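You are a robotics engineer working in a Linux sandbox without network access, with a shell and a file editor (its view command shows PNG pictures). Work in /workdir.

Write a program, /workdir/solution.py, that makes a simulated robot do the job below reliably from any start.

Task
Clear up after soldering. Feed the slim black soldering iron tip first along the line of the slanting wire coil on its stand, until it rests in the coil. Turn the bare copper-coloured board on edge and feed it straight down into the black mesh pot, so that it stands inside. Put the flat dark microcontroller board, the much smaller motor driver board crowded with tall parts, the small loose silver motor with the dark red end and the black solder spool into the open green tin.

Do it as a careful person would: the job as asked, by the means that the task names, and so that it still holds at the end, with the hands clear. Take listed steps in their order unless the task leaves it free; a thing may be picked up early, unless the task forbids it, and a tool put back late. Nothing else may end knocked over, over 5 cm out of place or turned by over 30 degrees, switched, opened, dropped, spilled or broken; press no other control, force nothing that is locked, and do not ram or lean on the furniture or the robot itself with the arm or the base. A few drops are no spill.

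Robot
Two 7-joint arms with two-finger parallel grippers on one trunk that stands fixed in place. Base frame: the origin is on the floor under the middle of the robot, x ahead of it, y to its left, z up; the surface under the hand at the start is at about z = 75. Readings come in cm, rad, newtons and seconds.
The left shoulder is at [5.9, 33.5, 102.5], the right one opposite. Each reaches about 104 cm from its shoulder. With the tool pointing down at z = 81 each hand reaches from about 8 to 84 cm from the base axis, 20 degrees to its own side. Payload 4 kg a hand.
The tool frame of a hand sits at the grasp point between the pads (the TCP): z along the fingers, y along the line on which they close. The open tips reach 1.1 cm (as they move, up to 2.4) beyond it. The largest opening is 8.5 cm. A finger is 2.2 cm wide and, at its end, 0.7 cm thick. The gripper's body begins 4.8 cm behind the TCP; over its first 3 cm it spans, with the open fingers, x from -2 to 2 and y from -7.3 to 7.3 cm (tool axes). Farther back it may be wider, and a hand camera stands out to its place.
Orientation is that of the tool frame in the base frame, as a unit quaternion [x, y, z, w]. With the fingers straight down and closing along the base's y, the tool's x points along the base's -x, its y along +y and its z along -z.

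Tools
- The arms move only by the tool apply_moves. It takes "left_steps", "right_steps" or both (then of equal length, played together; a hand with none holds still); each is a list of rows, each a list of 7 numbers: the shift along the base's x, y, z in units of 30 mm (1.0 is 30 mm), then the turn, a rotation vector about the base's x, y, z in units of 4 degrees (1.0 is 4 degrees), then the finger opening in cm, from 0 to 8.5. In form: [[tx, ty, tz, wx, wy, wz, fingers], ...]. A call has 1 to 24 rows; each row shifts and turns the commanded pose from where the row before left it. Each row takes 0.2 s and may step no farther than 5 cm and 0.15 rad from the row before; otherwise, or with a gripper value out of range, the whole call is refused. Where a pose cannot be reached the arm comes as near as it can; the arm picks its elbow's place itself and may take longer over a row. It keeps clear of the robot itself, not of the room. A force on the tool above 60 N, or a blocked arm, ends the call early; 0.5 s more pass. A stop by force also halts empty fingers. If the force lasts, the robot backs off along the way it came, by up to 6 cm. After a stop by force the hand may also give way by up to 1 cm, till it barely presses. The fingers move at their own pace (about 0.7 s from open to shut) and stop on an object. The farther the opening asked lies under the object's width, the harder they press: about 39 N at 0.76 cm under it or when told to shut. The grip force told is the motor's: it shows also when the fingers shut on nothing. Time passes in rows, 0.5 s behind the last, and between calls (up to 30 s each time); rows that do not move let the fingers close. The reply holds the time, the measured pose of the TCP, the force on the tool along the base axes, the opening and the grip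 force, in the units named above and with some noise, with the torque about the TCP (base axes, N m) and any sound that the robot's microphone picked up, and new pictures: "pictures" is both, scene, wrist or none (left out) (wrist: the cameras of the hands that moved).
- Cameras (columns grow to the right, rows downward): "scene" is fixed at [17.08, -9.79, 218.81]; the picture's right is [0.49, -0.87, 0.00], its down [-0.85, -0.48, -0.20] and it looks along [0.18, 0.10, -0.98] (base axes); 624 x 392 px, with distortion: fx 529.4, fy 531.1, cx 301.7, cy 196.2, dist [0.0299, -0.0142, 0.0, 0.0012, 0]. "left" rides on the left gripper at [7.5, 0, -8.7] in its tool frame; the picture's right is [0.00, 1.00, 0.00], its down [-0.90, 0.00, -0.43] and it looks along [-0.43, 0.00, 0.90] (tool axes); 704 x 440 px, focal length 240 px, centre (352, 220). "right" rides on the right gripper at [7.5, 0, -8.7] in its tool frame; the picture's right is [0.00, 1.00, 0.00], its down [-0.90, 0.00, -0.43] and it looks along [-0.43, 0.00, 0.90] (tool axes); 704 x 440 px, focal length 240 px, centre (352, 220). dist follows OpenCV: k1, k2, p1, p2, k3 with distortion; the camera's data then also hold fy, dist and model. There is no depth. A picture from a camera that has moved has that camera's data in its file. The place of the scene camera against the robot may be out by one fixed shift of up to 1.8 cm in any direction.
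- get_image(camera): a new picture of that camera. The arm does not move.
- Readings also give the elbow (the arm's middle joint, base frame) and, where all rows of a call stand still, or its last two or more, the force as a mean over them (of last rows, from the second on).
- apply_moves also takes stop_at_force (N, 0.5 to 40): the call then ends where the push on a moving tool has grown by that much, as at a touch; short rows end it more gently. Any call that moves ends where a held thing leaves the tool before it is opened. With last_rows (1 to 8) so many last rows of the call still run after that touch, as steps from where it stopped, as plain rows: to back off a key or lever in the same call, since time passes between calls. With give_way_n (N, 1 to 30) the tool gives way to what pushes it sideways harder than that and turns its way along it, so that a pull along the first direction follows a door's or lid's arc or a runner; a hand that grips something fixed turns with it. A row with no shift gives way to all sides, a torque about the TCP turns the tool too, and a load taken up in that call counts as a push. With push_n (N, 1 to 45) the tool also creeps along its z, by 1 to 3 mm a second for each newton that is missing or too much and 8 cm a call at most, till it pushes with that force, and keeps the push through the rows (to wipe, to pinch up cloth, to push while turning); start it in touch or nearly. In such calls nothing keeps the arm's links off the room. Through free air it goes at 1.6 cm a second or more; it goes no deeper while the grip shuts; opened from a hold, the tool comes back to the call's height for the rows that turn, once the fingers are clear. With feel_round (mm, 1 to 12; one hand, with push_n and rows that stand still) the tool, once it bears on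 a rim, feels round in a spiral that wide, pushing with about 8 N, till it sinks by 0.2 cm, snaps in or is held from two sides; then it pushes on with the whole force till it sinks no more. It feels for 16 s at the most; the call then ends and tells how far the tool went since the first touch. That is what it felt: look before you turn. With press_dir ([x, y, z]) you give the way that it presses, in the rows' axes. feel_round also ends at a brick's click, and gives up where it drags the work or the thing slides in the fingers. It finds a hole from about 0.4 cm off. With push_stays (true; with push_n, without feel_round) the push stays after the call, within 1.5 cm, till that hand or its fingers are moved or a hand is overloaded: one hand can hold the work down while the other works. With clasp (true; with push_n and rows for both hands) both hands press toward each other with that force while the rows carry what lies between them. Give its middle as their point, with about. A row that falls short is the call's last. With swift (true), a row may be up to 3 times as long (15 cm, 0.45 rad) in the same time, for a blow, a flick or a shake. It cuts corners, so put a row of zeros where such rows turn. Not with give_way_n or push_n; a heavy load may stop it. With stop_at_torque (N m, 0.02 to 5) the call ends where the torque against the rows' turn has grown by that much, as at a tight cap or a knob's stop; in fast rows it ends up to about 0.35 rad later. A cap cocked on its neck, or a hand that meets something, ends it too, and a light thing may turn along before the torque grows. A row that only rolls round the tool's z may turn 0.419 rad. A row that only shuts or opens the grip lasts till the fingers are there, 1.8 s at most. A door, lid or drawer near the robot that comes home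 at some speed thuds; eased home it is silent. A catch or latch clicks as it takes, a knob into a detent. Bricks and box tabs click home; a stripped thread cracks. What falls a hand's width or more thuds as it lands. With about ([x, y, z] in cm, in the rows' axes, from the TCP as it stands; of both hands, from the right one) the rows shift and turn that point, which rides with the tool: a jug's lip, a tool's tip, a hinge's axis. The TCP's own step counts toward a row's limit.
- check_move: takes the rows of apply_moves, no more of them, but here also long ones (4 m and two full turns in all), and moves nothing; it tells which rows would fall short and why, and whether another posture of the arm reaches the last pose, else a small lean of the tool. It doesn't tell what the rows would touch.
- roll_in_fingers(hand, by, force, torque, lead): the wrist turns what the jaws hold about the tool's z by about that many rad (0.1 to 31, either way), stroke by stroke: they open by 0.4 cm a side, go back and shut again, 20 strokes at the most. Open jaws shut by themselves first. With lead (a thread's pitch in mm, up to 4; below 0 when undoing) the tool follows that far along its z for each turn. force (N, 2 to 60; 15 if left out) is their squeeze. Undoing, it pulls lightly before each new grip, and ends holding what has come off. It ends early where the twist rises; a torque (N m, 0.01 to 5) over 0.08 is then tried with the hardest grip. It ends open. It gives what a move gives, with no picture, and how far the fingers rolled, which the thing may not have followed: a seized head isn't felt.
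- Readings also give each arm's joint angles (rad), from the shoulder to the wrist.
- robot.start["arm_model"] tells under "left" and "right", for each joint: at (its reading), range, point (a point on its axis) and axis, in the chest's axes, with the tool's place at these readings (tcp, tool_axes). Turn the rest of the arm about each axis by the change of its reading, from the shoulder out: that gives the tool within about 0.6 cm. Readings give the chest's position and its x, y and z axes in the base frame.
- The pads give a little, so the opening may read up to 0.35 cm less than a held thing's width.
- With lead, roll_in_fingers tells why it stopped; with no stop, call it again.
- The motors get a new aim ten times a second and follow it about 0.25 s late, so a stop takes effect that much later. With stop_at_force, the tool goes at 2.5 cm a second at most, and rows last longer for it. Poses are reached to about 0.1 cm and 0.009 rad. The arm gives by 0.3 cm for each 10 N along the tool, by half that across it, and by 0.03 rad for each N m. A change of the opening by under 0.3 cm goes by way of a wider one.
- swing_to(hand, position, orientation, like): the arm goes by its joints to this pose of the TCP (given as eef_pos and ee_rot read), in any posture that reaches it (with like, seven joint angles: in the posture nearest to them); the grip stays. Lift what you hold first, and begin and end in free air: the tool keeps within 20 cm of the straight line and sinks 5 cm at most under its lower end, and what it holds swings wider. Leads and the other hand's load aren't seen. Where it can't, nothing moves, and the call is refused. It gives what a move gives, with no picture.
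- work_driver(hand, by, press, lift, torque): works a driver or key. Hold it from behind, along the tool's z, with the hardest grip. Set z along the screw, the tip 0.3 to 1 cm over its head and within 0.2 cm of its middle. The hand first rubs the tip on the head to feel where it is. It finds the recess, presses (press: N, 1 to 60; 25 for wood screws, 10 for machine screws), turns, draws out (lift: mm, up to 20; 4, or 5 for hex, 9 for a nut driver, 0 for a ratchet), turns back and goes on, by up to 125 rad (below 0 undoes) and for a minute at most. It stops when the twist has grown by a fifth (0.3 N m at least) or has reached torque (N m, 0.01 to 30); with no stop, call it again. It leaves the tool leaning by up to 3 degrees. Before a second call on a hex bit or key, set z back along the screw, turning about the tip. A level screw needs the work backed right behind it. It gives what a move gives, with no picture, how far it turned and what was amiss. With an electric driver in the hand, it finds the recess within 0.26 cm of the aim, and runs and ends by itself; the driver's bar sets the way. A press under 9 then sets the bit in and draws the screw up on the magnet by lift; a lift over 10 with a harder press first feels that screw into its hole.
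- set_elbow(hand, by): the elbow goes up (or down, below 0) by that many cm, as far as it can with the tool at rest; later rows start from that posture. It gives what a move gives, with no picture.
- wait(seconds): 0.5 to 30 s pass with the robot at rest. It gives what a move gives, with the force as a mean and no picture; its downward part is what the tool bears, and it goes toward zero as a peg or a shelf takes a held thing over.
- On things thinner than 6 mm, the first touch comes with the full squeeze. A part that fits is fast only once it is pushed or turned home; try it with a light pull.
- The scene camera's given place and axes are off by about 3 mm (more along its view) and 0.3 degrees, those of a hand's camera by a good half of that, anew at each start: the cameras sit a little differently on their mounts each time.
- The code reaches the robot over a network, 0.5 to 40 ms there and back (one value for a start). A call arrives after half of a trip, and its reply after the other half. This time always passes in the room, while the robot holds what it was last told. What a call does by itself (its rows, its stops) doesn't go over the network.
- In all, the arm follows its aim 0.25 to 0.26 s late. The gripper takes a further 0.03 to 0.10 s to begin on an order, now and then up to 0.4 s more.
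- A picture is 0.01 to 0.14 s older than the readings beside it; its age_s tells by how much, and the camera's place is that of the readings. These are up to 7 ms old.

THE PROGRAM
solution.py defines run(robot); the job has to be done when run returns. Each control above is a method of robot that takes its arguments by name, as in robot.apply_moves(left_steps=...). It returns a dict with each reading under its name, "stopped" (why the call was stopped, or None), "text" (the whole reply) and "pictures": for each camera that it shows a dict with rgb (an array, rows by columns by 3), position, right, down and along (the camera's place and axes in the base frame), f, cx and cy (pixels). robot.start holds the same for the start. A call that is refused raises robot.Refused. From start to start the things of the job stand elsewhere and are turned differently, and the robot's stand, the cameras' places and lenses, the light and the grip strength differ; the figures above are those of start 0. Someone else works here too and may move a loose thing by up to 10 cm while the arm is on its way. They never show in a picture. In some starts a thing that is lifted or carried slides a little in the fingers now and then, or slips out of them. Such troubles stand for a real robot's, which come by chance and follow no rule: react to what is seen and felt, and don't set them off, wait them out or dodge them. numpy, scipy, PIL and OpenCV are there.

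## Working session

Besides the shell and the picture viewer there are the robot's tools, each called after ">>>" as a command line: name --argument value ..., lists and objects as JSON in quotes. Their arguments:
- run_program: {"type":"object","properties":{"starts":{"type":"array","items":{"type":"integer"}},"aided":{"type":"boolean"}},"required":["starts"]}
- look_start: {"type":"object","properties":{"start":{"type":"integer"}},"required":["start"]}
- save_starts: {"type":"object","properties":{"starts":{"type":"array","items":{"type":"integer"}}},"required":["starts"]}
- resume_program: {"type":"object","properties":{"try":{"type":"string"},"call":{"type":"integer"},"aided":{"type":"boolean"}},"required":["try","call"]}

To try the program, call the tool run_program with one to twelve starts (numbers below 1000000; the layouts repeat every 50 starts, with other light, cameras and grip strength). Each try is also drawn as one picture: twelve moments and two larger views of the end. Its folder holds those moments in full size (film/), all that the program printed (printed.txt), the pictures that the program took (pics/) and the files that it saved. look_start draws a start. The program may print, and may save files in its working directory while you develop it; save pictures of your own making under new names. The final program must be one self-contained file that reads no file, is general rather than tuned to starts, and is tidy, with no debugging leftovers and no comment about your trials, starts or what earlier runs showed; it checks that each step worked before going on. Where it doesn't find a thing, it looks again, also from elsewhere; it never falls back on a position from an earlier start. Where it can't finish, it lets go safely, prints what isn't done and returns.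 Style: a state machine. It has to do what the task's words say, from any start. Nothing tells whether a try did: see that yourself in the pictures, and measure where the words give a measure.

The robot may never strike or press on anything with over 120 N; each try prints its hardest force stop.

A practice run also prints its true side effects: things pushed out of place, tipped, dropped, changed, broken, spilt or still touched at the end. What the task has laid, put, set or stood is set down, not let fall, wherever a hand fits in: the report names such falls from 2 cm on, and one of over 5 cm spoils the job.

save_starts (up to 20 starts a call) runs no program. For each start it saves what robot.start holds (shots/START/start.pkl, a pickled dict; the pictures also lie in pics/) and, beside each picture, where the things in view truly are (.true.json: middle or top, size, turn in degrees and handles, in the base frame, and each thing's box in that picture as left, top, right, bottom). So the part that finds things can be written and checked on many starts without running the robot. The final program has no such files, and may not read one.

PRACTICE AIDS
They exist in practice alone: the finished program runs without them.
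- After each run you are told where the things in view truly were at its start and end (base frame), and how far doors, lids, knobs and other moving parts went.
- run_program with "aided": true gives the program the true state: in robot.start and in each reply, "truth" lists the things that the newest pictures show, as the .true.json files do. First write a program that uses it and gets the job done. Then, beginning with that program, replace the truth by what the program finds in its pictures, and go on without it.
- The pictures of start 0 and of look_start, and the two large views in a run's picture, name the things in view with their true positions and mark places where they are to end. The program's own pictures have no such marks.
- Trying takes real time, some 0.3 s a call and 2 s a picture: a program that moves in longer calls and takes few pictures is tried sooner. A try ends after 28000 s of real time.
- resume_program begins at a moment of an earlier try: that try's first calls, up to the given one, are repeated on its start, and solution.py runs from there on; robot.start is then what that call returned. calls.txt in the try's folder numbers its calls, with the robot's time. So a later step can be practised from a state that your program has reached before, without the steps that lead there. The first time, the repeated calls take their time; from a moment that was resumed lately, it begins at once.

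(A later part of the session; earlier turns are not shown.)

```bash
cd /workdir && cat src/f_job.py
```

```text
# ---------------------------------------------------------------- the job

STEPS = ('iron', 'board', *PARTS)
GOALS = {'iron': 'stand', 'board': 'pot', **dict.fromkeys(PARTS, 'tin')}
TRIES = 9                                       # setbacks after which a step is given up
OVERLAP = 1.2                                   # how far the pads reach over the board's faces
SURVEY_ROWS = ((45, 116, 12, (49, 38, 27, 16, 5)),          # camera x, z, pitch and the stops in y
               (56, 116, 14, (0.5, 10.5, 21.5, 32.5, 43.5, 53)),
               (64, 119, 22, (49, 38, 27, 16, 5)))


class Job:
    """The state machine: each state is a method that does its part and returns the next state."""

    def __init__(self, robot):
        readings = dict(robot.start)
        self.robot = robot
        self.hands = self.left, self.right = Hand(robot, 'left', readings), Hand(robot, 'right', readings)
        self.world = World()
        self.done = set()
        self.setbacks = dict.fromkeys(('survey', *STEPS), 0)
        self.step = 'survey'                    # the step that is under way
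        self.subject = None                     # the thing that is being moved for it
        self.hand = self.left                   # the hand that moves it
        self.roll = 0.0                         # of the left hand about the coil's line
        self.lost = None                        # where a thing was when it left the fingers
        self.set_aside = set()
        self.blind_spots = []                   # poses from which a thing didn't show although it was there
        self.reviews = 0

    def run(self, state=None):
        state = state or self.survey
        while state:
            try:
                state = state()
            except (Trouble, self.robot.Refused) as trouble:
                print(f'{self.step}: {trouble}')
                self.setbacks[self.step] += 1
                if isinstance(trouble, Dropped):
                    self.lost = trouble.match
                state = self.recover if self.setbacks[self.step] < TRIES + 4 else self.finish

    # ------------------------------------------------------------ moving and looking

    def other(self, hand):
        return self.right if hand is self.left else self.left

    def reach(self, hand, goal):
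        """Goes to a goal if there is a clear way to it; tells whether there was."""
        route = self.world.route(hand, goal, self.other(hand))
        if route:
            hand.move(*route)
        return bool(route)

    def travel(self, hand, goal):
        self.first_reached(hand, [goal])

    def first_reached(self, hand, options, goal_of=lambda option: option):
        """Goes to the goal of the first option to which there is a clear way, and returns that option."""
        if hand.winding > (1.35 if hand.load else 1):
            self.unwind(hand)
        barred = []
        for option in options:
            goal = goal_of(option)
            if not any(goal.resembles(other, 4.5) for other in barred):
                if self.reach(hand, goal):
                    return option
                barred.append(goal)
                if len(barred) == 6:
                    break
        if hand.winding > 1:
            self.unwind(hand)
        raise Trouble(f'no clear way for the {hand.side} hand')

    def unwind(self, hand):
        """Brings the arm back into its usual posture, high above everything."""
        here = hand.pose
        high = perch(here.p[1])
        goals = high, Pose(high.p, pointing_down(hand.azimuth(here))), here.shifted((high.p[2] - here.p[2]) * UP)
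        if any(self.reach(hand, goal) for goal in goals):
            hand.swing(high)

    def park(self, hand):
        if hand.pose.gap(hand.home)[0] > 2:
            self.travel(hand, hand.home)

    def begin(self, hand):
        """Gives the bench to one hand."""
        self.park(self.other(hand))
        self.hand = hand

    def nearer_hand(self, point):
        return self.left if point[1] > -12 else self.right

    def look_at(self, hand, point, distance, azimuth):
        self.first_reached(hand, self.world.look_poses(hand, point, distance, azimuth))
        return hand.look()

    def inspect(self, hand, match, azimuths=()):
        """Close pictures of the place where a thing should be."""
        rise, distance = {'tin': (2, 25), 'pot': (9.8, 18), 'iron': (0, 22)}.get(match.model.name, (1, 20))
        point = np.array([*match.pose.p[:2], BENCH + rise])
        return [self.look_at(hand, point, distance, azimuth) for azimuth in [*azimuths] or [hand.azimuth(hand.pose)]]

    def scan(self, hand, stops):
        """Pictures from high above, where nothing is in the way."""
        views = []
        for x, y, z, pitch in stops:
            R = pointing_down(0, pitch)
            pose = Pose(np.array([x, y, z], float) - R @ CAMERA.p, R)
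            if views:
                hand.move(pose)
            else:
                self.travel(hand, pose)
            views.append(hand.look())
        return views

    def scan_bench(self):
        views = {}
        for hand in self.hands:
            self.begin(hand)
            views[hand] = self.scan(hand, [(x, y * hand.sign, z, pitch) for x, z, pitch, ys in SURVEY_ROWS for y in ys])
        return views

    def verify(self, name, candidates, hand=None):
        """Goes through the likely places of a thing, and looks closely at each until it is found."""
        for candidate in candidates:
            looker = hand or self.nearer_hand(candidate.pose.p)
            self.begin(looker)
            if any(self.world.look_poses(looker, candidate.pose.p, 20, 0)):
                match = self.world.spot(name, self.inspect(looker, candidate, (-35, 35)), candidate.pose.p, 3)
                if match and match.sure:
                    self.world.things[name] = match
                    return True
        return False

    def seek(self, name, around, hand):
        """Looks for a thing that isn't where it was: round that place, then over the whole bench."""
        x, y = np.clip(around[0], 48, 62), np.clip(around[1] * hand.sign, -4, 42) * hand.sign
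        self.begin(hand)
        views = self.scan(hand, [(x - 4, y - 8, 116, 12), (x - 4, y + 8, 116, 12), (x + 2, y, 117, 20)])
        area = (*np.maximum(around[:2] - 25, WORK_AREA[:2]), *np.minimum(around[:2] + 25, WORK_AREA[2:]))
        if not self.verify(name, self.world.candidates(name, Evidence(views, area, 6), 4), hand if hand.load else None):
            self.seek_everywhere(name)

    def seek_everywhere(self, name):
        if any(hand.load for hand in self.hands):
            raise Trouble(f'the {name} is not where it was')
        evidence = Evidence(sum(self.scan_bench().values(), []), WORK_AREA, 6)
        if not self.verify(name, self.world.candidates(name, evidence, 4)):
            self.setbacks[self.step] += 2
            raise Trouble(f'the {name} is not to be found')

    def sighted(self, name, views):
        """Finds a thing again in new pictures; tells how far it is from where it was thought to be, or None."""
        known = self.world.things[name]
        for radius in (2.5, 14):
            match = self.world.spot(name, views, known.pose.p, radius)
            if match and match.odds >= (0.85 if match.model is known.model and match.pose.gap(known.pose)[0] < 0.5 else 1):
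                return self.world.update(match)
        return None

    def follow(self, hand, name, views):
        """Like sighted, but looks from elsewhere if the thing doesn't show in these pictures."""
        moved = self.sighted(name, views) if views else None
        if moved is None:
            self.withdraw(hand, 4)
            moved = self.sighted(name, self.inspect(hand, self.world.things[name], hand.azimuth(hand.pose) * 0.6 + np.array([-30, 30])))
        if moved is None:
            self.seek(name, self.world.things[name].pose.p, hand)
            self.begin(hand)
        return np.inf if moved is None else moved

    def stays(self, hand, name):
        """Whether a thing is still where it was. If it doesn't show from here, it is first looked at from elsewhere."""
        here, view = hand.pose, hand.look()
        steep = unit(view.pose.p - self.world.things[name].pose.p)[2] > 0.67
        moved = self.sighted(name, [view]) if steep else None
        if moved is not None:
            return moved < 0.8
        if any(here.resembles(pose, 7) for pose in self.blind_spots):
            return True
        if self.follow(hand, name, []) < 0.8:
            self.blind_spots.append(here)
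        return False

    def locate(self, hand, name, azimuths=()):
        """Looks closely at a thing until it is found where it was expected."""
        for _ in range(4):
            if self.follow(hand, name, self.inspect(hand, self.world.things[name], azimuths)) < 1.5:
                return
        raise Trouble(f'the {name} is not to be pinned down')

    def in_place(self, name, view):
        """Whether a thing still shows where it was, if only in part."""
        match = self.world.things[name]
        again = refined(match, [view], 12)
        turned = np.radians(wrap(again.pose.yaw - match.pose.yaw)) * match.model.radius if match.model.period else 0
        return again.odds > 0.8 and np.hypot(again.pose.gap(match.pose)[0], turned) < 0.45

    def coil_shift(self, view):
        """How far the coil stands from where it is thought to be, or None if it doesn't show there."""
        coil = coil_pose(self.world.things['stand'].pose, 1.69, -2.42, 0)
        sight = Sight(view, coil.p)
        shift, score = sight.shift(COIL_MARKS, sight.facing(coil))
        return shift if score > 0.3 and abs(shift @ coil.R[:, 1]) < 0.7 and np.linalg.norm(shift) < 1.15 else None

    def iron_rests(self):
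        """Looks whether the iron's handle stands out of the coil."""
        self.begin(self.left)
        for azimuth in (10, -40, 60):
            views = self.inspect(self.left, self.world.things['stand'], [azimuth])
            match = self.world.spot('stand', views, self.world.things['stand'].pose.p, 12)
            if match and match.sure:
                self.world.update(match)
            seated = self.world.seated_iron()
            sight = Sight(views[0], seated.pose.p)
            if sight.shift(HANDLE_MARKS, sight.facing(seated.pose))[1] > 0.45:
                self.world.things['iron'] = seated
                return True
        return False

    def board_lean(self):
        """Looks into the pot; tells how far the board leans in it, or None if it isn't there."""
        self.begin(self.right)
        views = self.inspect(self.right, self.world.things['pot'], (-50, 10, 60))
        self.follow(self.right, 'pot', views)
        pot = self.world.things['pot'].pose
        sights = [Sight(view, pot.p + 4 * UP) for view in views]

        def score(v):
            return np.mean([sight.score(SHADED_BOARD_MARKS, leaning_board(pot, 20 * v[0], v[1])) for sight in sights])

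        best, top = climb(score, np.array(max(itertools.product(np.arange(0, 18, 0.75), np.arange(-2.7, 2.7, 0.6)), key=score)), 0.2)
        return float(np.degrees(np.arccos(leaning_board(pot, 20 * best[0], best[1]).R[2, 1]))) if top > 0.2 else None

    def lie_in_tin(self, hand, names):
        """Looks into the tin; tells which of these things show in it."""
        self.begin(hand)
        views = self.inspect(hand, self.world.things['tin'])
        before = self.world.things['tin'].pose
        if self.follow(hand, 'tin', views) > 1.5:
            moved = self.world.things['tin'].pose @ before.inverse()
            self.world.things |= {name: replace(self.world.things[name], pose=moved @ self.world.things[name].pose) for name in names}
            views = self.inspect(hand, self.world.things['tin'])
        shown = set()
        for name in names:
            place = self.world.things[name].pose.p
            match = self.world.spot(name, views, place, 3.5)
            if match and match.sure and self.world.in_tin(match.pose.p):
                self.world.update(match)
                shown.add(name)
            elif self.world.covered(place, views):
                shown.add(name)
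        return shown

    # ------------------------------------------------------------ picking up and setting down

    def approach(self, hand, name, options):
        """Brings the hand just before a thing, for the best of the grasps that `options` yields; returns that grasp."""
        def hover(grasp):
            hand.aim = grasp.opening
            return (self.world.things[name].pose @ grasp.tool).back(HOVER)

        self.begin(hand)
        for _ in range(5):
            grasp = self.first_reached(hand, options(), hover)
            if not self.stays(hand, name):
                continue
            tool = self.world.things[name].pose @ grasp.tool
            if not hand.can_follow([tool]):
                self.world.failed += [(hand, tool)] * 4
                continue
            hand.move(tool.back(4.5))
            if self.stays(hand, name):
                return grasp
        raise Trouble(f'the {name} does not stay put')

    def pick(self, hand, name, options, height):
        """Takes a thing and lifts it by this height."""
        grasp = self.approach(hand, name, options)
        match = self.world.things[name]
        tool = match.pose @ grasp.tool
        self.world.failed.append((hand, tool))
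        hand.settle(tool.back(4.5))
        blocked = hand.creep(tool.back(0.7), step=0.5, guard=3.0)
        if not blocked:
            hand.settle(tool.back(0.7))
            hand.creep(tool.back(-0.4 if name == 'board' else 0), step=0.1, guard=2.0)
        if blocked or hand.pose.p[2] > tool.p[2] + 0.45:
            raise Trouble(f'the fingers met something beside the {name}')
        hand.fingers(grasp.width - grasp.slack - 0.8)
        if abs(hand.width - grasp.width + 0.05) > grasp.slack:
            hand.fingers(grasp.opening)
            raise Trouble(f'the fingers missed the {name}')
        self.world.failed.pop()
        tool = hand.pose
        held = tool @ grasp.tool.inverse()
        offset = match.pose.p - held.p
        held = standing(*(held.p + offset - tool.R[:, 1] * (offset @ tool.R[:, 1]))[:2], held.yaw, match.pose.p[2])
        hand.load = Load(match.model, tool.inverse() @ held, hand.width)
        del self.world.things[name]
        hand.glide(self.world.lift(self.world.obstacles(), tool, hand.load, height), step=1.0)

    def set_down(self, hand, place):
        """Lowers the load onto a place from above it, lets go and draws back; tells whether the way down was free."""
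        load = hand.load
        tool = place @ load.pose.inverse()
        above = tool.shifted((hand.pose.p[2] - tool.p[2]) * UP)
        hand.settle(above)
        if not hand.creep(tool.shifted(1.0 * UP), step=0.5, guard=2.5):
            hand.creep(tool.shifted((BENCH - 0.6 - place.p[2]) * UP), step=0.15, guard=2.0)
        if hand.pose.p[2] > tool.p[2] + 1.5:
< truncated lines 316-386 >
...rasp), the best first."""
        match = self.world.things[name]
        picks = itertools.islice(self.world.picks(hands, match, self.world.obstacles(without=[name])), 5)
        return (way for _, way in picks if any(self.handy_places(way[0], load_of(match, way[1]), match.pose.p)))

    def shut_in_by_iron(self):
        """A thing that could hardly be taken once the iron's handle stands out over it."""
        for name in STEPS[1:]:
            match = self.world.things.get(name)
            if match and name not in self.set_aside | self.done and match.pose.gap(self.world.things['stand'].pose)[0] < 16:
                later = self.world.obstacles(without=STEPS, extra=[self.world.seated_iron()])
                costs = [next(self.world.picks(self.hands, match, obstacles), (np.inf,))[0]
                         for obstacles in (self.world.obstacles(without=[name]), later)]
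                if costs[1] > max(costs[0] + 1.5, 3.0):
                    return name
        return None

    def calibrate(self, hand, point):
        self.begin(hand)
        views = [self.look_at(hand, point, distance, azimuth - 20 * hand.sign)
                 for distance, azimuth in ((27, -70), (20, -20), (27, 30), (20, 90))]
        mount, matched = calibrate(views, point)
        if matched > 30:
            hand.mount = mount

    # ------------------------------------------------------------ states

    def survey(self):
        """Finds the things and the clutter round them, and how the cameras sit."""
        for hand in self.hands:
            hand.aim = 0.3
            hand.untwist(110)
            hand.swing(perch(hand.home.p[1]))
        views = self.scan_bench()
        for hand in self.hands:
            hand.bench_colour = bench_colour(views[hand])
            for view in views[hand]:
                view.correct(hand.mount, hand.bench_colour)
        everything = sum(views.values(), [])
        evidence = Evidence(everything, WORK_AREA, 6)
        self.world = World()
        names = ('tin', 'pot', 'stand', 'board', 'iron', 'motor', 'spool', 'controller', 'driver')
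        for name in names:
            self.world.things |= {name: match for match in self.world.candidates(name, evidence, 3)[:1]}
        self.world.map_clutter(everything, evidence)
        for hand, name in ((self.right, 'board'), (self.left, 'stand')):
            if name in self.world.things:
                self.calibrate(hand, self.world.things[name].pose.p)
                for view in views[hand]:
                    view.correct(hand.mount, hand.bench_colour)
        evidence = Evidence(everything, WORK_AREA, 6)
        for name in names:
            match = self.world.things.get(name)
            if match:
                match = self.world.things[name] = refined(match, everything, 6, thorough=True)
                if match.sure or self.verify(name, [match]):
                    continue
            if not self.verify(name, self.world.candidates(name, evidence, 4)):
                self.world.things.pop(name, None)
        return self.choose

    def choose(self):
        """Takes up the first step that is still open, or what has to be moved for it."""
        things, self.blind_spots = self.world.things, []
        waiting = [s for s in STEPS if s not in self.done and self.setbacks[s] < TRIES]
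        if not waiting:
            return self.review
        self.step = self.subject = waiting[0]
        for name in (self.step, GOALS[self.step]):
            if name not in things:
                self.seek_everywhere(name)
        if self.step == 'iron':
            self.subject = self.shut_in_by_iron()
            if self.subject:
                return self.move_aside
        for name in waiting if self.step in PARTS else waiting[:1]:
            way = next(self.ways(name, self.hands), None) if name in things else None
            if way and way[0] < 6 + self.setbacks[self.step]:
                self.step, self.subject, self.hand = name, name, way[1][0]
                return {'iron': self.take_iron, 'board': self.take_board}.get(name, self.take_part)
        match = things[self.step]
        if self.step in PARTS and self.world.in_tin(match.pose.p):
            self.done.add(self.step)
            return self.choose
        neighbours = sorted((n for n in waiting[1:] if n in things and things[n].pose.gap(match.pose)[0] < 13),
                            key=lambda n: things[n].pose.gap(match.pose)[0])
        for name in (self.step, *neighbours):
            if name not in self.set_aside and any(self.aside_ways(name, self.hands)):
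                self.subject = name
                return self.move_aside
        self.set_aside.clear()
        self.world.failed.clear()
        raise Trouble('no grasp has room')

    def move_aside(self):
        """Puts a thing on a bare place of the bench, to clear the way or to pass it across."""
        name = self.subject
        self.set_aside.add(name)
        hand = next(self.aside_ways(name, self.hands), (None,))[0]
        if hand:
            self.pick(hand, name, lambda: (grasp for _, grasp in self.aside_ways(name, [hand])), CARRY - BENCH)
            self.put_down(hand, self.handy_places(hand, hand.load, (hand.pose @ hand.load.pose).p))
            self.locate(hand, name)
        return self.choose

    def take_iron(self):
        self.begin(self.left)
        self.locate(self.left, 'stand', (-60, 0, 60))
        self.take(self.left, 'iron', 3.0)
        return self.aim_iron

    def aim_iron(self):
        """Brings the tip before the coil's mouth, and makes sure that both are where they are thought to be."""
        hand = self.left
        for _ in range(4):
            stand = self.world.things['stand']
            rolls = by_cost((self.world.feed_cost(hand, hand.load, roll), roll) for roll in (0, 15, -15, 30, -30))

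            def tool(roll, back=1.5):
                iron = coil_pose(stand.pose, *BEFORE_COIL, roll=roll)
                return iron.shifted(-back * iron.R[:, 0]) @ hand.load.pose.inverse()

            self.roll = self.first_reached(hand, (roll for _, roll in rolls), tool)
            hand.creep(tool(self.roll, 0), step=0.4, guard=3.0)
            shift = self.coil_shift(hand.look())
            if shift is not None:
                across = stand.pose.R[:, 1]
                self.world.things['stand'] = replace(stand, pose=stand.pose.shifted(across * (shift @ across)))
                return self.feed_iron
            hand.glide(tool(self.roll))
            self.locate(hand, 'stand', (45, 110))
        raise Trouble('the coil does not show before the tip')

    def feed_iron(self):
        """Feeds the iron into the coil, which its handle fills closely.

        Held a little flatter than the coil, the tip draws the light stand into line and the lower side of the
        shoulder enters first. Then the iron is straightened and goes down to its seat.
        """
        hand, stand = self.left, self.world.things['stand']

        def go(*keys, side=0.0, step=0.3, guard=4.0):
            tools = [coil_pose(stand.pose, *key, side, self.roll) @ hand.load.pose.inverse() for key in keys]
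            return hand.creep(*tools, step=step, guard=guard)

        def where():
            """How far the shoulder is ahead of, beside and above the coil's mouth."""
            return (stand.pose.local((hand.pose @ hand.load.pose).apply(SHOULDER)) - COIL_MOUTH) * (-1, 1, 1)

        def draw_out(*keys):
            ahead, side, rise = where()
            go((ahead - 0.75 * max(0.4 - rise, 0), max(rise, 0.4), 2.2), side=side)
            go(*keys)

        entered = not go(BEFORE_COIL, (-1.4, 2.0, 2), (-0.85, 1.2, 9))
        for side in (0, 0.15, -0.15, 0) if entered else ():
            go((0.55, 0.1, 9), (1.15, -0.8, 9), side=side, step=0.12, guard=3.0)
            ahead, _, rise = where()
            stopped = go((ahead - 0.07, rise + 0.1, 9), (ahead - 0.07, rise + 0.1, 2.2), (ahead + 0.75 * (rise + 3.2), -3.2, 2.2),
                         side=side, step=0.15, guard=3.0)
            ahead, side, rise = where()
            if rise < -1.7 and stopped:
                drift = stand.pose.R @ (SEATED[0] - ahead + 0.75 * (SEATED[1] - rise), side, 0)
                self.world.things['stand'] = replace(stand, pose=stand.pose.shifted(drift))
                return self.leave_iron
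            if rise < -1.7:
                break
            draw_out((-2.25, 1.2, 9), (-0.85, 1.2, 9))
        ahead = where()[0] + 0.75 * where()[2]
        draw_out((ahead - 0.9, 1.2, 2.2), (ahead - 3.4, 4.5, 2.2))
        raise Trouble('the iron does not go into the coil')

    def leave_iron(self):
        hand = self.left
        hand.let_go(1.2)
        self.world.things['iron'] = self.world.seated_iron()
        hand.glide(hand.pose.back(7))
        if not self.iron_rests():
            raise Dropped(self.world.things.pop('iron'))
        self.done.add('iron')
        return self.choose

    def take_board(self):
        self.take(self.left, 'board', 3.0)
        return self.hand_over

    def hand_over(self):
        """Passes the board to the right hand, which takes it by its faces and so can stand it on edge."""
        left, right, model = self.left, self.right, self.left.load.model
        right.aim = 2.0
        self.first_reached(left, self.world.meetings(left, right, OVERLAP))
        board = left.pose @ left.load.pose
        taker = taking_pose(board, np.sign(board.R[2, 1]), OVERLAP)
        self.world.failed.append((right, taker))
        self.travel(right, taker.back(7))
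        right.move(taker.back(3))
        right.settle(taker.back(3))
        if right.creep(taker, step=0.5, guard=3.0):
            raise Trouble('the right hand met the board')
        right.settle(taker)
        right.fingers(0)
        if right.width < 0.08:
            right.fingers(2.0)
            raise Trouble('the right hand missed the board')
        self.world.failed.pop()
        right.load = Load(model, right.pose.inverse() @ board, right.width)
        left.let_go(1.5)
        left.glide(left.pose.back(6), step=1.5)
        return self.feed_board

    def feed_board(self):
        """Feeds the board down into the pot, and leaves it close to the wall, where it stands too steeply to slide."""
        hand = self.right
        self.begin(hand)
        for _ in range(4):
            way = self.first_reached(hand, self.world.pot_ways(hand), lambda w: pot_poses(self.world.things['pot'].pose, hand.load, *w)[0])
            if self.stays(hand, 'pot'):
                break
        else:
            raise Trouble('the pot does not stay put')
        over, inside, footed, tipped = pot_poses(self.world.things['pot'].pose, hand.load, *way)
        hand.settle(over.back(-0.5))
        if not hand.creep(inside, step=0.5, guard=2.0):
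            hand.settle(inside)
            hand.creep(footed, footed.shifted(-2.0 * UP), step=0.15, guard=2.0)
        if hand.pose.p[2] > footed.p[2] + 0.6:
            hand.glide(Pose(over.p, hand.pose.R), step=0.8)
            raise Trouble('the board met something on its way into the pot')
        hand.let_go(0.64)
        hand.glide(tipped, step=0.25)
        hand.glide(tipped.back(1.2), step=0.3)
        hand.glide(tipped.back(2.5), tipped.back(2.5).shifted(5 * UP))
        return self.check_board

    def check_board(self):
        lean = self.board_lean()
        if lean is None:
            raise Dropped(Match(model_of('board'), self.world.things['pot'].pose, 0.0))
        if lean < 35:
            self.done.add('board')
        else:
            print('The board has slid down in the pot, out of the reach of the fingers.')
            self.setbacks['board'] = TRIES
        return self.choose

    def take_part(self):
        self.take(self.hand, self.subject, CARRY - BENCH)
        return self.place_part

    def place_part(self):
        hand = self.hand
        for caution in (0.4, 1.0, 2.5):
            places = self.world.tin_places(hand, hand.load, caution)
            _, place = self.first_reached(hand, places, lambda found: self.above(hand, found[1]))
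            if self.in_place('tin', hand.look()) and self.set_down(hand, place):
                return self.check_part
            self.locate(hand, 'tin')
        raise Trouble(f'the {self.subject} finds no way down into the tin')

    def check_part(self):
        if not self.lie_in_tin(self.hand, [self.subject]):
            raise Dropped(self.world.things.pop(self.subject))
        self.done.add(self.subject)
        return self.choose

    def recover(self):
        """Draws the hands back and puts down what they hold, so that a step can begin anew."""
        for hand in sorted(self.hands, key=lambda hand: bool(hand.load)):
            if lowest_point(hand.pose, hand.width, hand.load) < CARRY - 0.5 or not hand.load and hand.pose.p[2] < BENCH + 20:
                self.withdraw(hand, 6)
        for hand in self.hands:
            if hand.load and hand.load.width < 1:
                return self.feed_board
            if hand.load:
                self.put_down(hand, self.world.bench_places(hand, hand.load, hand.pose.p))
        return self.find_lost if self.lost else self.survey if self.step == 'survey' else self.choose

    def find_lost(self):
        """Looks for what has left the fingers, first in its goal if it was close to that."""
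        name, place = self.lost.model.name, self.lost.pose.p
        goal = self.world.things.get(GOALS[name])
        self.lost = None
        self.set_aside.discard(name)
        self.world.fallen.add(name)
        if goal and np.linalg.norm((goal.pose.p - place)[:2]) < 8:
            if name == 'iron' and self.iron_rests():
                self.done.add(name)
                return self.choose
            if name == 'board' and self.board_lean() is not None:
                return self.check_board
        self.seek(name, place, self.hand)
        return self.choose

    def review(self):
        """Looks once more at all that has been done, and takes up again what doesn't hold."""
        self.reviews += 1
        parts = [name for name in PARTS if name in self.done]
        undone = set(parts) - self.lie_in_tin(self.left, parts) if parts else set()
        if 'iron' in self.done and not self.iron_rests():
            undone.add('iron')
        for name in undone:
            self.done.remove(name)
            del self.world.things[name]
        return self.choose if undone and self.reviews < 3 else self.finish

    def finish(self):
        for hand in self.hands:
            try:
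                if hand.load:
                    self.lower_and_leave(hand)
                self.park(hand)
            except (Trouble, self.robot.Refused) as trouble:
                print(trouble)
        left_over = [step for step in STEPS if step not in self.done]
        print('Not done: ' + ', '.join(left_over) if left_over else 'All done.')


def run(robot):
    Job(robot).run()
```

```bash
cd /workdir && sed -n 305,392p src/f_job.py
```

```text
        hand.glide(self.world.lift(self.world.obstacles(), tool, hand.load, height), step=1.0)

    def set_down(self, hand, place):
        """Lowers the load onto a place from above it, lets go and draws back; tells whether the way down was free."""
        load = hand.load
        tool = place @ load.pose.inverse()
        above = tool.shifted((hand.pose.p[2] - tool.p[2]) * UP)
        hand.settle(above)
        if not hand.creep(tool.shifted(1.0 * UP), step=0.5, guard=2.5):
            hand.creep(tool.shifted((BENCH - 0.6 - place.p[2]) * UP), step=0.15, guard=2.0)
        if hand.pose.p[2] > tool.p[2] + 1.5:
            hand.glide(above)
            return False
        hand.let_go(RELEASE)
        self.world.things[load.model.name] = Match(load.model, place, 1.0)
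        self.withdraw(hand, HOVER)
        return True

    def withdraw(self, hand, distance):
        """Takes the hand out from among the things, along the fingers or straight up."""
        obstacles, tool = self.world.obstacles(), hand.pose
        ways = [-tool.R[:, 2], UP]
        rooms = [sum(min(obstacles.room(tool.shifted(way * d), hand.width, hand.load), 1) for d in np.linspace(0.5, distance, 10))
                 - 5 * np.isinf(hand.strain(tool.shifted(way * distance))) for way in ways]
        hand.glide(tool.shifted(ways[int(rooms[1] > rooms[0] + 0.3)] * distance), step=1.5)

    @staticmethod
    def above(hand, place):
        return (place @ hand.load.pose.inverse()).shifted((CARRY - place.p[2]) * UP)

    def put_down(self, hand, places):
        """Sets the load on the first of these places on the bench that can be reached."""
        self.begin(hand)
        place = self.first_reached(hand, places, lambda place: self.above(hand, place))
        if not self.set_down(hand, place):
            self.world.free_spots = self.world.free_spots[np.hypot(*(self.world.free_spots - place.p[:2]).T) > 4]
            raise Trouble(f'the {hand.load.model.name} met something on its way down')

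    def lower_and_leave(self, hand):
        """Lowers the load just as it is held until it bears on something, and lets go of it."""
        hand.creep(hand.pose.shifted((BENCH - 0.5 - lowest_point(hand.pose, hand.width, hand.load)) * UP), step=0.3, guard=2.0)
        self.lost = Match(hand.load.model, hand.pose @ hand.load.pose, 0.0)
        hand.let_go(1.2)
        self.withdraw(hand, HOVER)

    # ------------------------------------------------------------ ways to do each step

    def ways(self, name, hands):
        """The ways to take a thing on to its goal, as (cost, (hand, grasp)), the best first."""
        world, match, judged = self.world, self.world.things[name], {}

        def onward(way):
            hand, grasp = way
            load = load_of(match, grasp)
            if name == 'iron':
                return min(world.feed_cost(hand, load, roll) for roll in (0, 15, -15))
            if name == 'board':
                return 0.0 if grasp.width < 6 else np.inf
            kind = hand.side, round(grasp.width, 1), *np.round(grasp.tool.R[2], 2)
            if kind not in judged:
                judged[kind] = next(world.tin_places(hand, load), None)
            return max(judged[kind][0] - 2.0, 0.0) if judged[kind] else np.inf

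        hands = [hand for hand in hands if name in PARTS or hand is self.left]
        return cheapest_first(itertools.islice(world.picks(hands, match, world.obstacles(without=[name])), 60), onward)

    def take(self, hand, name, height):
        self.pick(hand, name, lambda: (grasp for _, (_, grasp) in self.ways(name, [hand])), height)

    def handy_places(self, hand, load, near):
        """Places on the bench from which the left hand takes the load again with ease."""
        name = load.model.name
        obstacles = self.world.obstacles(without=[name])

        def handy(place):
            picks = self.world.picks([self.left], Match(load.model, place, 1.0), obstacles)
            return any(name != 'board' or grasp.width < 6 for _, (_, grasp) in itertools.takewhile(lambda way: way[0] < 1.5, picks))

        return filter(handy, itertools.islice(self.world.bench_places(hand, load, near), 100))

    def aside_ways(self, name, hands):
        """The ways to take a thing to a handy place, as (hand, grasp), the best first."""
        match = self.world.things[name]
        picks = itertools.islice(self.world.picks(hands, match, self.world.obstacles(without=[name])), 5)
        return (way for _, way in picks if any(self.handy_places(way[0], load_of(match, way[1]), match.pose.p)))

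    def shut_in_by_iron(self):
        """A thing that could hardly be taken once the iron's handle stands out over it."""
```

```bash
cd /workdir && cat src/e_world.py
```

```text
# ---------------------------------------------------------------- what is known, and planning

PARTS = ('controller', 'spool', 'driver', 'motor')          # what goes into the tin, the largest first
HOVER = 10.0                                    # a grasp begins this far back along the fingers
CARRY = BENCH + 6.3                             # height of a carried thing's underside
RELEASE = 0.6                                   # how far the fingers open to let a thing go
BEFORE_COIL = (-2.15, 3.05, 0.0)                # ahead, rise and tilt of the iron, see coil_pose
SEATED = (1.8, -2.4, 3.0)
SLOTS = {'controller': (-4.4, 0.6), 'spool': (5.3, 0.0), 'driver': (1.6, 3.6), 'motor': (1.4, -3.4)}        # in the tin's frame


def model_of(name):
    return next(model for model in MODELS if model.name == name)


def crowding(room):
    """What it costs to pass something this closely."""
    return np.where(room < 0.1, np.inf, 2.5 * np.maximum(0.0, 1.3 - room) ** 2)


def coil_pose(stand, ahead, rise, tilt, side=0.0, roll=0.0):
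    """The iron with its shoulder this far ahead of, above and beside the coil's mouth, and flatter than the coil by `tilt`."""
    top = turn(COIL_AXIS, roll) @ np.cross(COIL_AXIS, [0, 1, 0])
    R = turn([0, 1, 0], tilt) @ np.column_stack([-COIL_AXIS, np.cross(top, -COIL_AXIS), top])
    return stand @ Pose(COIL_MOUTH + (-ahead, side, rise) - R @ SHOULDER, R)


def leaning_board(pot, azimuth, foot):
    """The board in the pot with its foot this far off the middle, leaning on the wall on that side."""
    reach = np.sqrt(POT_RADIUS ** 2 - 2.5 ** 2)
    lean = np.arcsin((reach - np.clip(foot, -reach, reach)) / 6.6)
    up, across = heading(azimuth) * np.sin(lean) + UP * np.cos(lean), heading(azimuth + 90)
    middle = np.array([*pot.p[:2], POT_FLOOR]) + foot * heading(azimuth) + 3.3 * up
    return Pose(middle, np.column_stack([across, up, np.cross(across, up)]))


def pot_poses(pot, load, azimuth, side):
    """The hand's way with the board: over the pot, down in it, the foot set off the middle, and the top tipped to the wall."""
    upright = pointing_down(azimuth)
    toward = side * upright[:, 1]
    foot = np.array([np.clip(load.pose.p[0], -0.4, 0.4), 0, load.pose.apply(corners(bounds(load.model)))[:, 2].max()])

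    def hand(point, offset, z, lean):
        R = turn(np.cross(toward, UP), lean) @ upright
        return Pose(np.array([*pot.p[:2], z]) + offset * toward - R @ point, R)

    return (hand(foot, 0.2, POT_RIM + 1.5, 0), hand(foot, 0.2, POT_FLOOR + 2.5, 0), hand(foot, 1.0, POT_FLOOR + 0.8, 4.5),
            hand([0, 0, tip_reach(0.8)], 1.75, POT_FLOOR + 6.15, 13.5))


def load_of(match, grasp):
    return Load(match.model, grasp.tool.inverse(), grasp.width)


class World:
    """Where the things are thought to be, and what the hands can do among them."""

    def __init__(self):
        self.things = {}                        # name -> Match
        self.clutter = np.zeros((0, 3))         # points on everything else that rises from the bench
        self.litter = np.zeros((0, 2))          # and on the outlines of all else that lies on it
        self.free_spots = np.zeros((0, 2))      # bare places on the bench
        self.fallen = set()                     # names of the things that may have tumbled
        self.failed = []                        # (hand, tool pose) of grasps that came to nothing

    def obstacles(self, without=(), extra=()):
        return Obstacles([m for name, m in self.things.items() if name not in without] + list(extra), self.clutter)

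    def failures(self, hand, tool, within):
        return sum(other is hand and tool.resembles(pose, within) for other, pose in self.failed)

    def in_tin(self, point):
        tin = self.things.get('tin')
        return bool(tin) and bool(np.all(abs(tin.pose.local(point)[:2]) < np.array(tin.model.size[:2]) / 2 - 0.5))

    def floor_at(self, name, point):
        return TIN_FLOOR if name != 'tin' and self.in_tin(point) else BENCH

    def seated_iron(self):
        return Match(model_of('iron'), coil_pose(self.things['stand'].pose, *SEATED), 1.0)

    def unclaimed(self, name):
        """Tells the places that no other small thing takes up."""
        def allowed(xs, ys):
            free = np.ones(xs.shape, bool)
            for other, match in self.things.items():
                if other != name and other in (*PARTS, 'stand') and name in PARTS:
                    free &= np.hypot(xs - match.pose.p[0], ys - match.pose.p[1]) > 0.45 * min(match.model.size[:2]) + 0.8
            return free
        return allowed

    def matches(self, name, evidence, floor, count, within=lambda xs, ys: True):
        """Matches for a thing in each of its resting positions; a tumbled one counts only where the bench was bare."""
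        unclaimed = self.unclaimed(name)
        for model in MODELS:
            if model.name == name and (name in self.fallen or not model.tumbled):
                found = evidence.search(model, floor, count, lambda xs, ys: unclaimed(xs, ys) & within(xs, ys))
                yield from (m for m in found if not model.tumbled or np.sum(np.hypot(*(self.litter - m.pose.p[:2]).T) < 2.5) < 40)

    def candidates(self, name, evidence, count):
        """The likely places of a thing, the likeliest first; clutter and the fringes of the work area are less likely."""
        def odds(match):
            return match.odds * min(1, match.seen / 0.8)

        def doubt(match):
            x, y, _ = match.pose.p
            cluttered = np.sum(np.linalg.norm(self.clutter - match.pose.p, axis=1) < 5) > 40
            return 0.4 * max(ramp(x, 74, 88), ramp(abs(y), 58, 68), cluttered)

        likely = [match for match in self.matches(name, evidence, BENCH, count) if odds(match) > 0.5]
        return sorted(likely, key=lambda match: -odds(match) * (1 - doubt(match)))[:count]

    def spot(self, name, views, around, radius):
        """The best match for a thing within this radius."""
        half = radius + model_of(name).radius + 1.5
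        evidence = Evidence(views, (*(around[:2] - half), *(around[:2] + half)), 14 if radius < 5 else 8)
        rough = self.matches(name, evidence, self.floor_at(name, around), 1, lambda xs, ys: np.hypot(xs - around[0], ys - around[1]) < radius)
        found = [evidence.polish(m.model, *m.pose.p[:2], m.pose.yaw, self.floor_at(name, m.pose.p), thorough=True) for m in rough]
        return max((m for m in found if m.seen > 0.45), key=lambda m: (m.sure and not m.model.tumbled, m.odds), default=None)

    def covered(self, place, views):
        """Whether something lies on this place of the tin's floor."""
        evidence = Evidence(views, (*(place[:2] - 3), *(place[:2] + 3)), 8)
        plane, points = evidence.plane(TIN_FLOOR + 1), place[:2] + circle(0.8)
        return evidence.grid.sample(plane['green'], points).mean() < 0.6 * evidence.grid.sample(plane['seen'], points).mean()

    def update(self, match):
        """Takes a new sighting; tells how far the thing is from where it was thought to be."""
        old = self.things.get(match.model.name)
        if old is None or old.model is not match.model:
            self.things[match.model.name] = match
            return np.inf
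        turned = wrap(match.pose.yaw - old.pose.yaw, match.model.period) if match.model.period else 0.0
        pose = standing(*match.pose.p[:2], old.pose.yaw + turned, match.pose.p[2])
        self.things[match.model.name] = replace(match, pose=pose)
        return float(np.linalg.norm(pose.p - old.pose.p) + abs(np.radians(turned)) * max(match.model.size) / 2)

    def map_clutter(self, views, evidence):
        """Notes what else is on the bench, and where it is bare."""
        cloud = stereo_points(views)
        plane = evidence.plane(BENCH + 0.3)
        rows, cols = np.nonzero(np.hypot(plane['edge'], plane['edge45']) > 0.45)
        litter = np.column_stack([evidence.grid.xs[cols], evidence.grid.ys[rows], np.full(len(rows), BENCH)])
        for match in self.things.values():
            cloud = cloud[solid_distance(match.model, match.pose.local(cloud)) > 2.0]
            litter = litter[solid_distance(match.model, match.pose.local(litter)) > 2.0]
        hull = cv2.convexHull(np.array([m.pose.p[:2] for m in self.things.values()], np.float32))

        def inset(points):
            return np.array([cv2.pointPolygonTest(hull, point, True) for point in points[:, :2].tolist()])

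        tree = cKDTree(cloud)
        bodies = connected_components(tree.sparse_distance_matrix(tree, 1.5, output_type='coo_matrix'))[1]
        solid = (tree.query_ball_point(cloud, 3.0, return_length=True) > 20) & (np.bincount(bodies)[bodies] > 120)
        aloft = (cloud[:, 2] > BENCH + 5) & (inset(cloud) < -12)
        propellers = [m.pose.apply(SURFACES[m.model]) for m in evidence.search(model_of('propeller'), count=2) if m.sure]
        self.clutter = np.vstack([cloud[solid | aloft], *propellers])
        self.litter = litter[:, :2]
        spots = np.mgrid[36.0:72:2, -30:45:2].reshape(2, -1).T
        bare = cKDTree(self.litter).query_ball_point(spots, 4.5, return_length=True) < 12
        self.free_spots = spots[bare & (inset(spots) > 1.0)]

    def route(self, hand, goal, other_hand):
        """Waypoints that bring the hand to the goal clear of everything, or None."""
        start, obstacles = hand.pose, Obstacles(self.things.values(), self.clutter, other_hand.body())
        opening = hand.load.width if hand.load else max(hand.width, hand.aim)
        ends = [(pose, obstacles.room(pose, opening, hand.load) - 0.1) for pose in (start, goal)]
        floor = min(BENCH + 4, *(lowest_point(pose, opening, hand.load) for pose in (start, goal))) - 0.4

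        def passable(pose, margin):
            needed = min(margin, *(room + 0.2 * (pose.gap(end) @ np.array([1, 0.15])) for end, room in ends))
            return lowest_point(pose, opening, hand.load) > floor and obstacles.room(pose, opening, hand.load) >= needed

        def at(pose, z):
            return pose.shifted((z - pose.p[2]) * UP)

        top = max(start.p[2], goal.p[2])
        detours = [[], [Pose(start.p, goal.R)], [Pose(goal.p, start.R)]]
        for z in top + np.array([0.0, 3, 6, 10, 15]):
            detours += [[at(start, z)], [at(goal, z)], [at(start, z), at(goal, z)]]
        for x, y, z in itertools.product((42, 52), hand.sign * np.array([8, 20, 34]), (top, top + 5, top + 11)):
            hub = np.array([x, y, z], float)
            detours += [[Pose(hub, start.R)], [Pose(hub, goal.R)], [Pose(hub, start.R), Pose(hub, goal.R)],
                        [start.back(6), Pose(hub, start.R), Pose(hub, goal.R), goal.back(6)]]

        def effort(vias):
            chain = [start, *vias, goal]
            rise = max(pose.p[2] for pose in chain) - top
            return sum(a.gap(b)[0] + 1 for a, b in zip(chain, chain[1:])) + (3 * rise if hand.load else 0)

        detours = sorted((v for v in detours if all(np.isfinite(hand.strain(pose)) for pose in v)), key=effort)
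        checks = 0
        for margin, vias in itertools.product((2.0, 0.9), detours):
            chain = [start, *vias, goal]
            if all(passable(pose, margin) for a, b in zip(chain, chain[1:]) for pose in hand.between(a, b, 1.2, 5)):
                if hand.can_follow(chain[1:]):
                    return chain[1:]
                checks += 1
                if checks > 7:
                    break
        return None

    def look_poses(self, hand, point, distance, azimuth):
        """Poses that put a point in the clear part of the picture, the best first."""
        obstacles, options = self.obstacles(), []
        asides = (0.45, -0.45) if hand.load else (0,)
        for offset, pitch, extra, aside in itertools.product((0, 25, -25, 50, -50, 90, -90), (0, 15, -15, 30, 45), (0, 5, 12), asides):
            R = pointing_down(azimuth + offset, pitch)
            pose = Pose(point - R @ (CAMERA.p + (distance + extra) * unit([-0.16, aside, 1])), R)
            options.append((abs(offset) / 50 + abs(pitch) / 25 + extra / 6 + hand.strain(pose), pose))
        return (pose for _, pose in by_cost(options)
                if obstacles.room(pose, 8.5, hand.load) > 2.0 and lowest_point(pose, 0.0, hand.load) > CARRY - 0.1)

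    @staticmethod
    def lift(obstacles, tool, load, height):
        """The roomier way to raise a thing by this much: straight up or along the fingers."""
        ways = [UP, tool.R[:, 2] / tool.R[2, 2]]
        rooms = [min(obstacles.room(tool.shifted(way * h), load.width, load) for h in np.linspace(1, height, 4)) for way in ways]
        return tool.shifted(ways[int(rooms[1] > rooms[0] + 0.2)] * height)

    def picks(self, hands, match, obstacles):
        """The ways in which these hands can take a thing, as (cost, (hand, grasp)), the best first."""
        def strain(way):
            hand, grasp = way
            tool = match.pose @ grasp.tool
            return hand.strain(tool) + hand.strain(tool.back(HOVER)) + (0.5 if hand.side == 'right' else 0) + self.failures(hand, tool, 4)

        def tightness(way):
            tool, opening = match.pose @ way[1].tool, way[1].opening
            cost = crowding(obstacles.room(tool.back(HOVER), opening) - 0.7)
            return cost + crowding(min(obstacles.room(tool.back(d), opening) for d in (0, 1.5, 3, 6)))

        ways = by_cost((grasp.cost, (hand, grasp)) for hand in hands for grasp in grasps_of(match.model))
        return cheapest_first(cheapest_first(ways, strain), tightness)

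    @staticmethod
    def place_cost(hand, load, place, obstacles):
        """What it takes to lower a load straight down to this place and open the fingers."""
        tool = place @ load.pose.inverse()
        cost = hand.strain(tool) + hand.strain(tool.back(HOVER))
        if np.isinf(cost):
            return cost
        rooms = [obstacles.room(tool.shifted(h * UP), min(load.width + RELEASE, 8.5), load) for h in (0, 2, 4, 6)]
        return cost + 0.1 * crowding(min(rooms))

    def tin_places(self, hand, load, caution=0.4):
        """The free places in the tin for a load, as (cost, pose), the best first; `caution` is the weight of room."""
        tin, obstacles = self.things['tin'].pose, self.obstacles(without=[load.model.name])
        grid, levels = Grid(-24, -22, 24, 22, 5), np.arange(0, 9, 0.25)
        gaps = obstacles.gaps(tin, grid, levels)
        spots = np.mgrid[-6.4:6.5:0.2, -4.4:4.5:0.2].reshape(2, -1).T
        detours = 0.35 * load.model.radius * np.linalg.norm(spots - SLOTS[load.model.name], axis=1)
        for name in PARTS[:PARTS.index(load.model.name)]:
            if name not in self.things or not self.in_tin(self.things[name].pose.p):
                detours += np.maximum(5 - np.linalg.norm(spots - SLOTS[name], axis=1), 0)
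        spots, detours = spots[np.argsort(detours)], np.sort(detours)
        strides = np.array([1, grid.shape[1], grid.shape[0] * grid.shape[1]])
        starts = np.round((spots - grid.origin) * grid.per_cm).astype(int) @ strides[:2]
        bodies = SURFACES[load.model], load.pose.local(finger_points(round(min(load.width + RELEASE, 8.5), 1)))

        def rooms(body, chosen, skip=1):
            cells = np.floor(body * (grid.per_cm, grid.per_cm, 4) + (0.5, 0.5, 0)).astype(int)
            offsets = np.unique(cells[(cells[:, 2] >= 0) & (cells[:, 2] < len(levels))] @ strides)
            return gaps.ravel()[starts[chosen, None] + offsets[::skip]].min(axis=1)

        options = []
        for rise, yaw in itertools.product((0, 1.5), range(0, 360, 15 if load.model.round else 45)):
            if rise and not yaw and options:
                break
            lying = standing(0, 0, yaw, TIN_FLOOR - BENCH + rise)
            thing, fingers = map(lying.apply, bodies)
            open_spots = np.flatnonzero(rooms(np.vstack([thing, fingers]), np.arange(len(spots)), 12) > 0.1)[:600]
            tight = crowding(rooms(thing, open_spots) - 0.1) + 0.5 * crowding(rooms(fingers, open_spots))
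            costs = detours[open_spots] + caution * tight + 2 * rise
            options += by_cost((costs[k], tin @ lying.shifted([*spots[open_spots[k]], 0])) for k in np.argsort(costs)[:3])
        return cheapest_first(by_cost(options), lambda place: self.place_cost(hand, load, place, obstacles))

    def bench_places(self, hand, load, near):
        """Bare places on the bench for a load, well away from the other things, the best first."""
        name = load.model.name
        obstacles = self.obstacles(without=[name], extra=[self.seated_iron()] if name != 'iron' and 'stand' in self.things else [])
        gaps = cKDTree(obstacles.points[obstacles.points[:, 2] < BENCH + 14, :2]).query(self.free_spots)[0]
        gaps = gaps - np.hypot(*load.model.size[:2]) / 2
        ranks = np.linalg.norm(self.free_spots - near[:2], axis=1) / 10 + np.maximum(4 - gaps, 0)
        for k in np.argsort(ranks):
            if gaps[k] > -1.5:
                places = [standing(*self.free_spots[k], yaw) for yaw in range(0, 360, 30)]
                turns = by_cost((hand.pose.gap(place @ load.pose.inverse())[1] / 180, place) for place in places)
                options = cheapest_first(turns, lambda place: 3 * self.place_cost(hand, load, place, obstacles))
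                yield from (place for cost, place in itertools.islice(options, 6) if cost < 3.5)

    def feed_cost(self, hand, load, roll):
        """What it takes to feed the iron into the coil, with the hand rolled about the coil's line."""
        obstacles, stand = self.obstacles(without=['iron', 'stand']), self.things['stand'].pose
        tools = [coil_pose(stand, *key, roll=roll) @ load.pose.inverse()
                 for key in ((2.6, -2.4, 2), (1.1, -0.4, 9), (-0.9, 1.2, 9), (-2.9, 4.1, 0))]
        room = min(obstacles.room(tool, 2.4, load) for tool in [*tools, tools[0].back(4)])
        return abs(roll) / 25 + crowding(room) + sum(hand.strain(tool) for tool in tools) / 2

    def meetings(self, giver, taker, overlap):
        """Poses in which the giving hand can hold the board out to the other, the best first."""
        obstacles, options = self.obstacles(), []
        for spot, z, swing in itertools.product(self.free_spots[::2], BENCH + np.array([6.5, 9, 12, 16]), (0, 20, -20)):
            give, take = hand_over_poses(np.array([*spot, z]), swing, giver.load, overlap)
            strain = giver.strain(give) + giver.strain(give.back(6)) + taker.strain(take) + taker.strain(take.back(7))
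            cost = (z - BENCH) / 3 + abs(swing) / 40 + give.gap(giver.pose)[0] / 30 + strain + self.failures(taker, take, 7)
            options.append((cost, (give, take)))
        return (give for _, (give, take) in by_cost(options)
                if lowest_point(give, 6.5, giver.load) > BENCH + 1.5
                and min(obstacles.room(give.back(d), 6.5, giver.load) for d in (0, 6)) > 2.5
                and min(obstacles.room(take.back(d), 2.0) for d in (0, 7)) > 2.5)

    def pot_ways(self, hand):
        """The ways to stand the board in the pot, as (azimuth, side), the best first."""
        obstacles, options = self.obstacles(without=['pot']), []
        for way in itertools.product(range(-120, 151, 15), (1, -1)):
            poses = pot_poses(self.things['pot'].pose, hand.load, *way)
            room = min(obstacles.room(pose, 0.8) for pose in poses)
            options.append((abs(way[0]) / 90 + sum(map(hand.strain, poses)) / 2 + float(crowding(room - 0.5)), way))
        return (way for _, way in by_cost(options))


def hand_over_poses(centre, swing, load, overlap):
    """Both hands' poses with the board between them, its free end raised toward the right."""
    board = load.pose
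    end = -np.sign(board.R[:, 1] @ -UP)         # the end that points away from the giving hand's wrist
    toward = turn(UP, swing) @ np.array([0, -np.cos(np.radians(40)), np.sin(np.radians(40))])
    across = unit(np.cross(end * toward, UP))
    R = np.column_stack([across, end * toward, np.cross(across, end * toward)])
    giver = Pose(centre, R) @ board.inverse()
    return giver, taking_pose(giver @ board, end, overlap)


def taking_pose(board, end, overlap):
    """The pose that takes one end of the board by its faces."""
    z = -end * board.R[:, 1]
    x = board.R[:, 0] * np.sign(board.R[0, 0])
    return Pose(board.apply([0, 0, 0.08]) - z * (3.3 - overlap + tip_reach(0.16)), np.column_stack([x, np.cross(z, x), z]))
```

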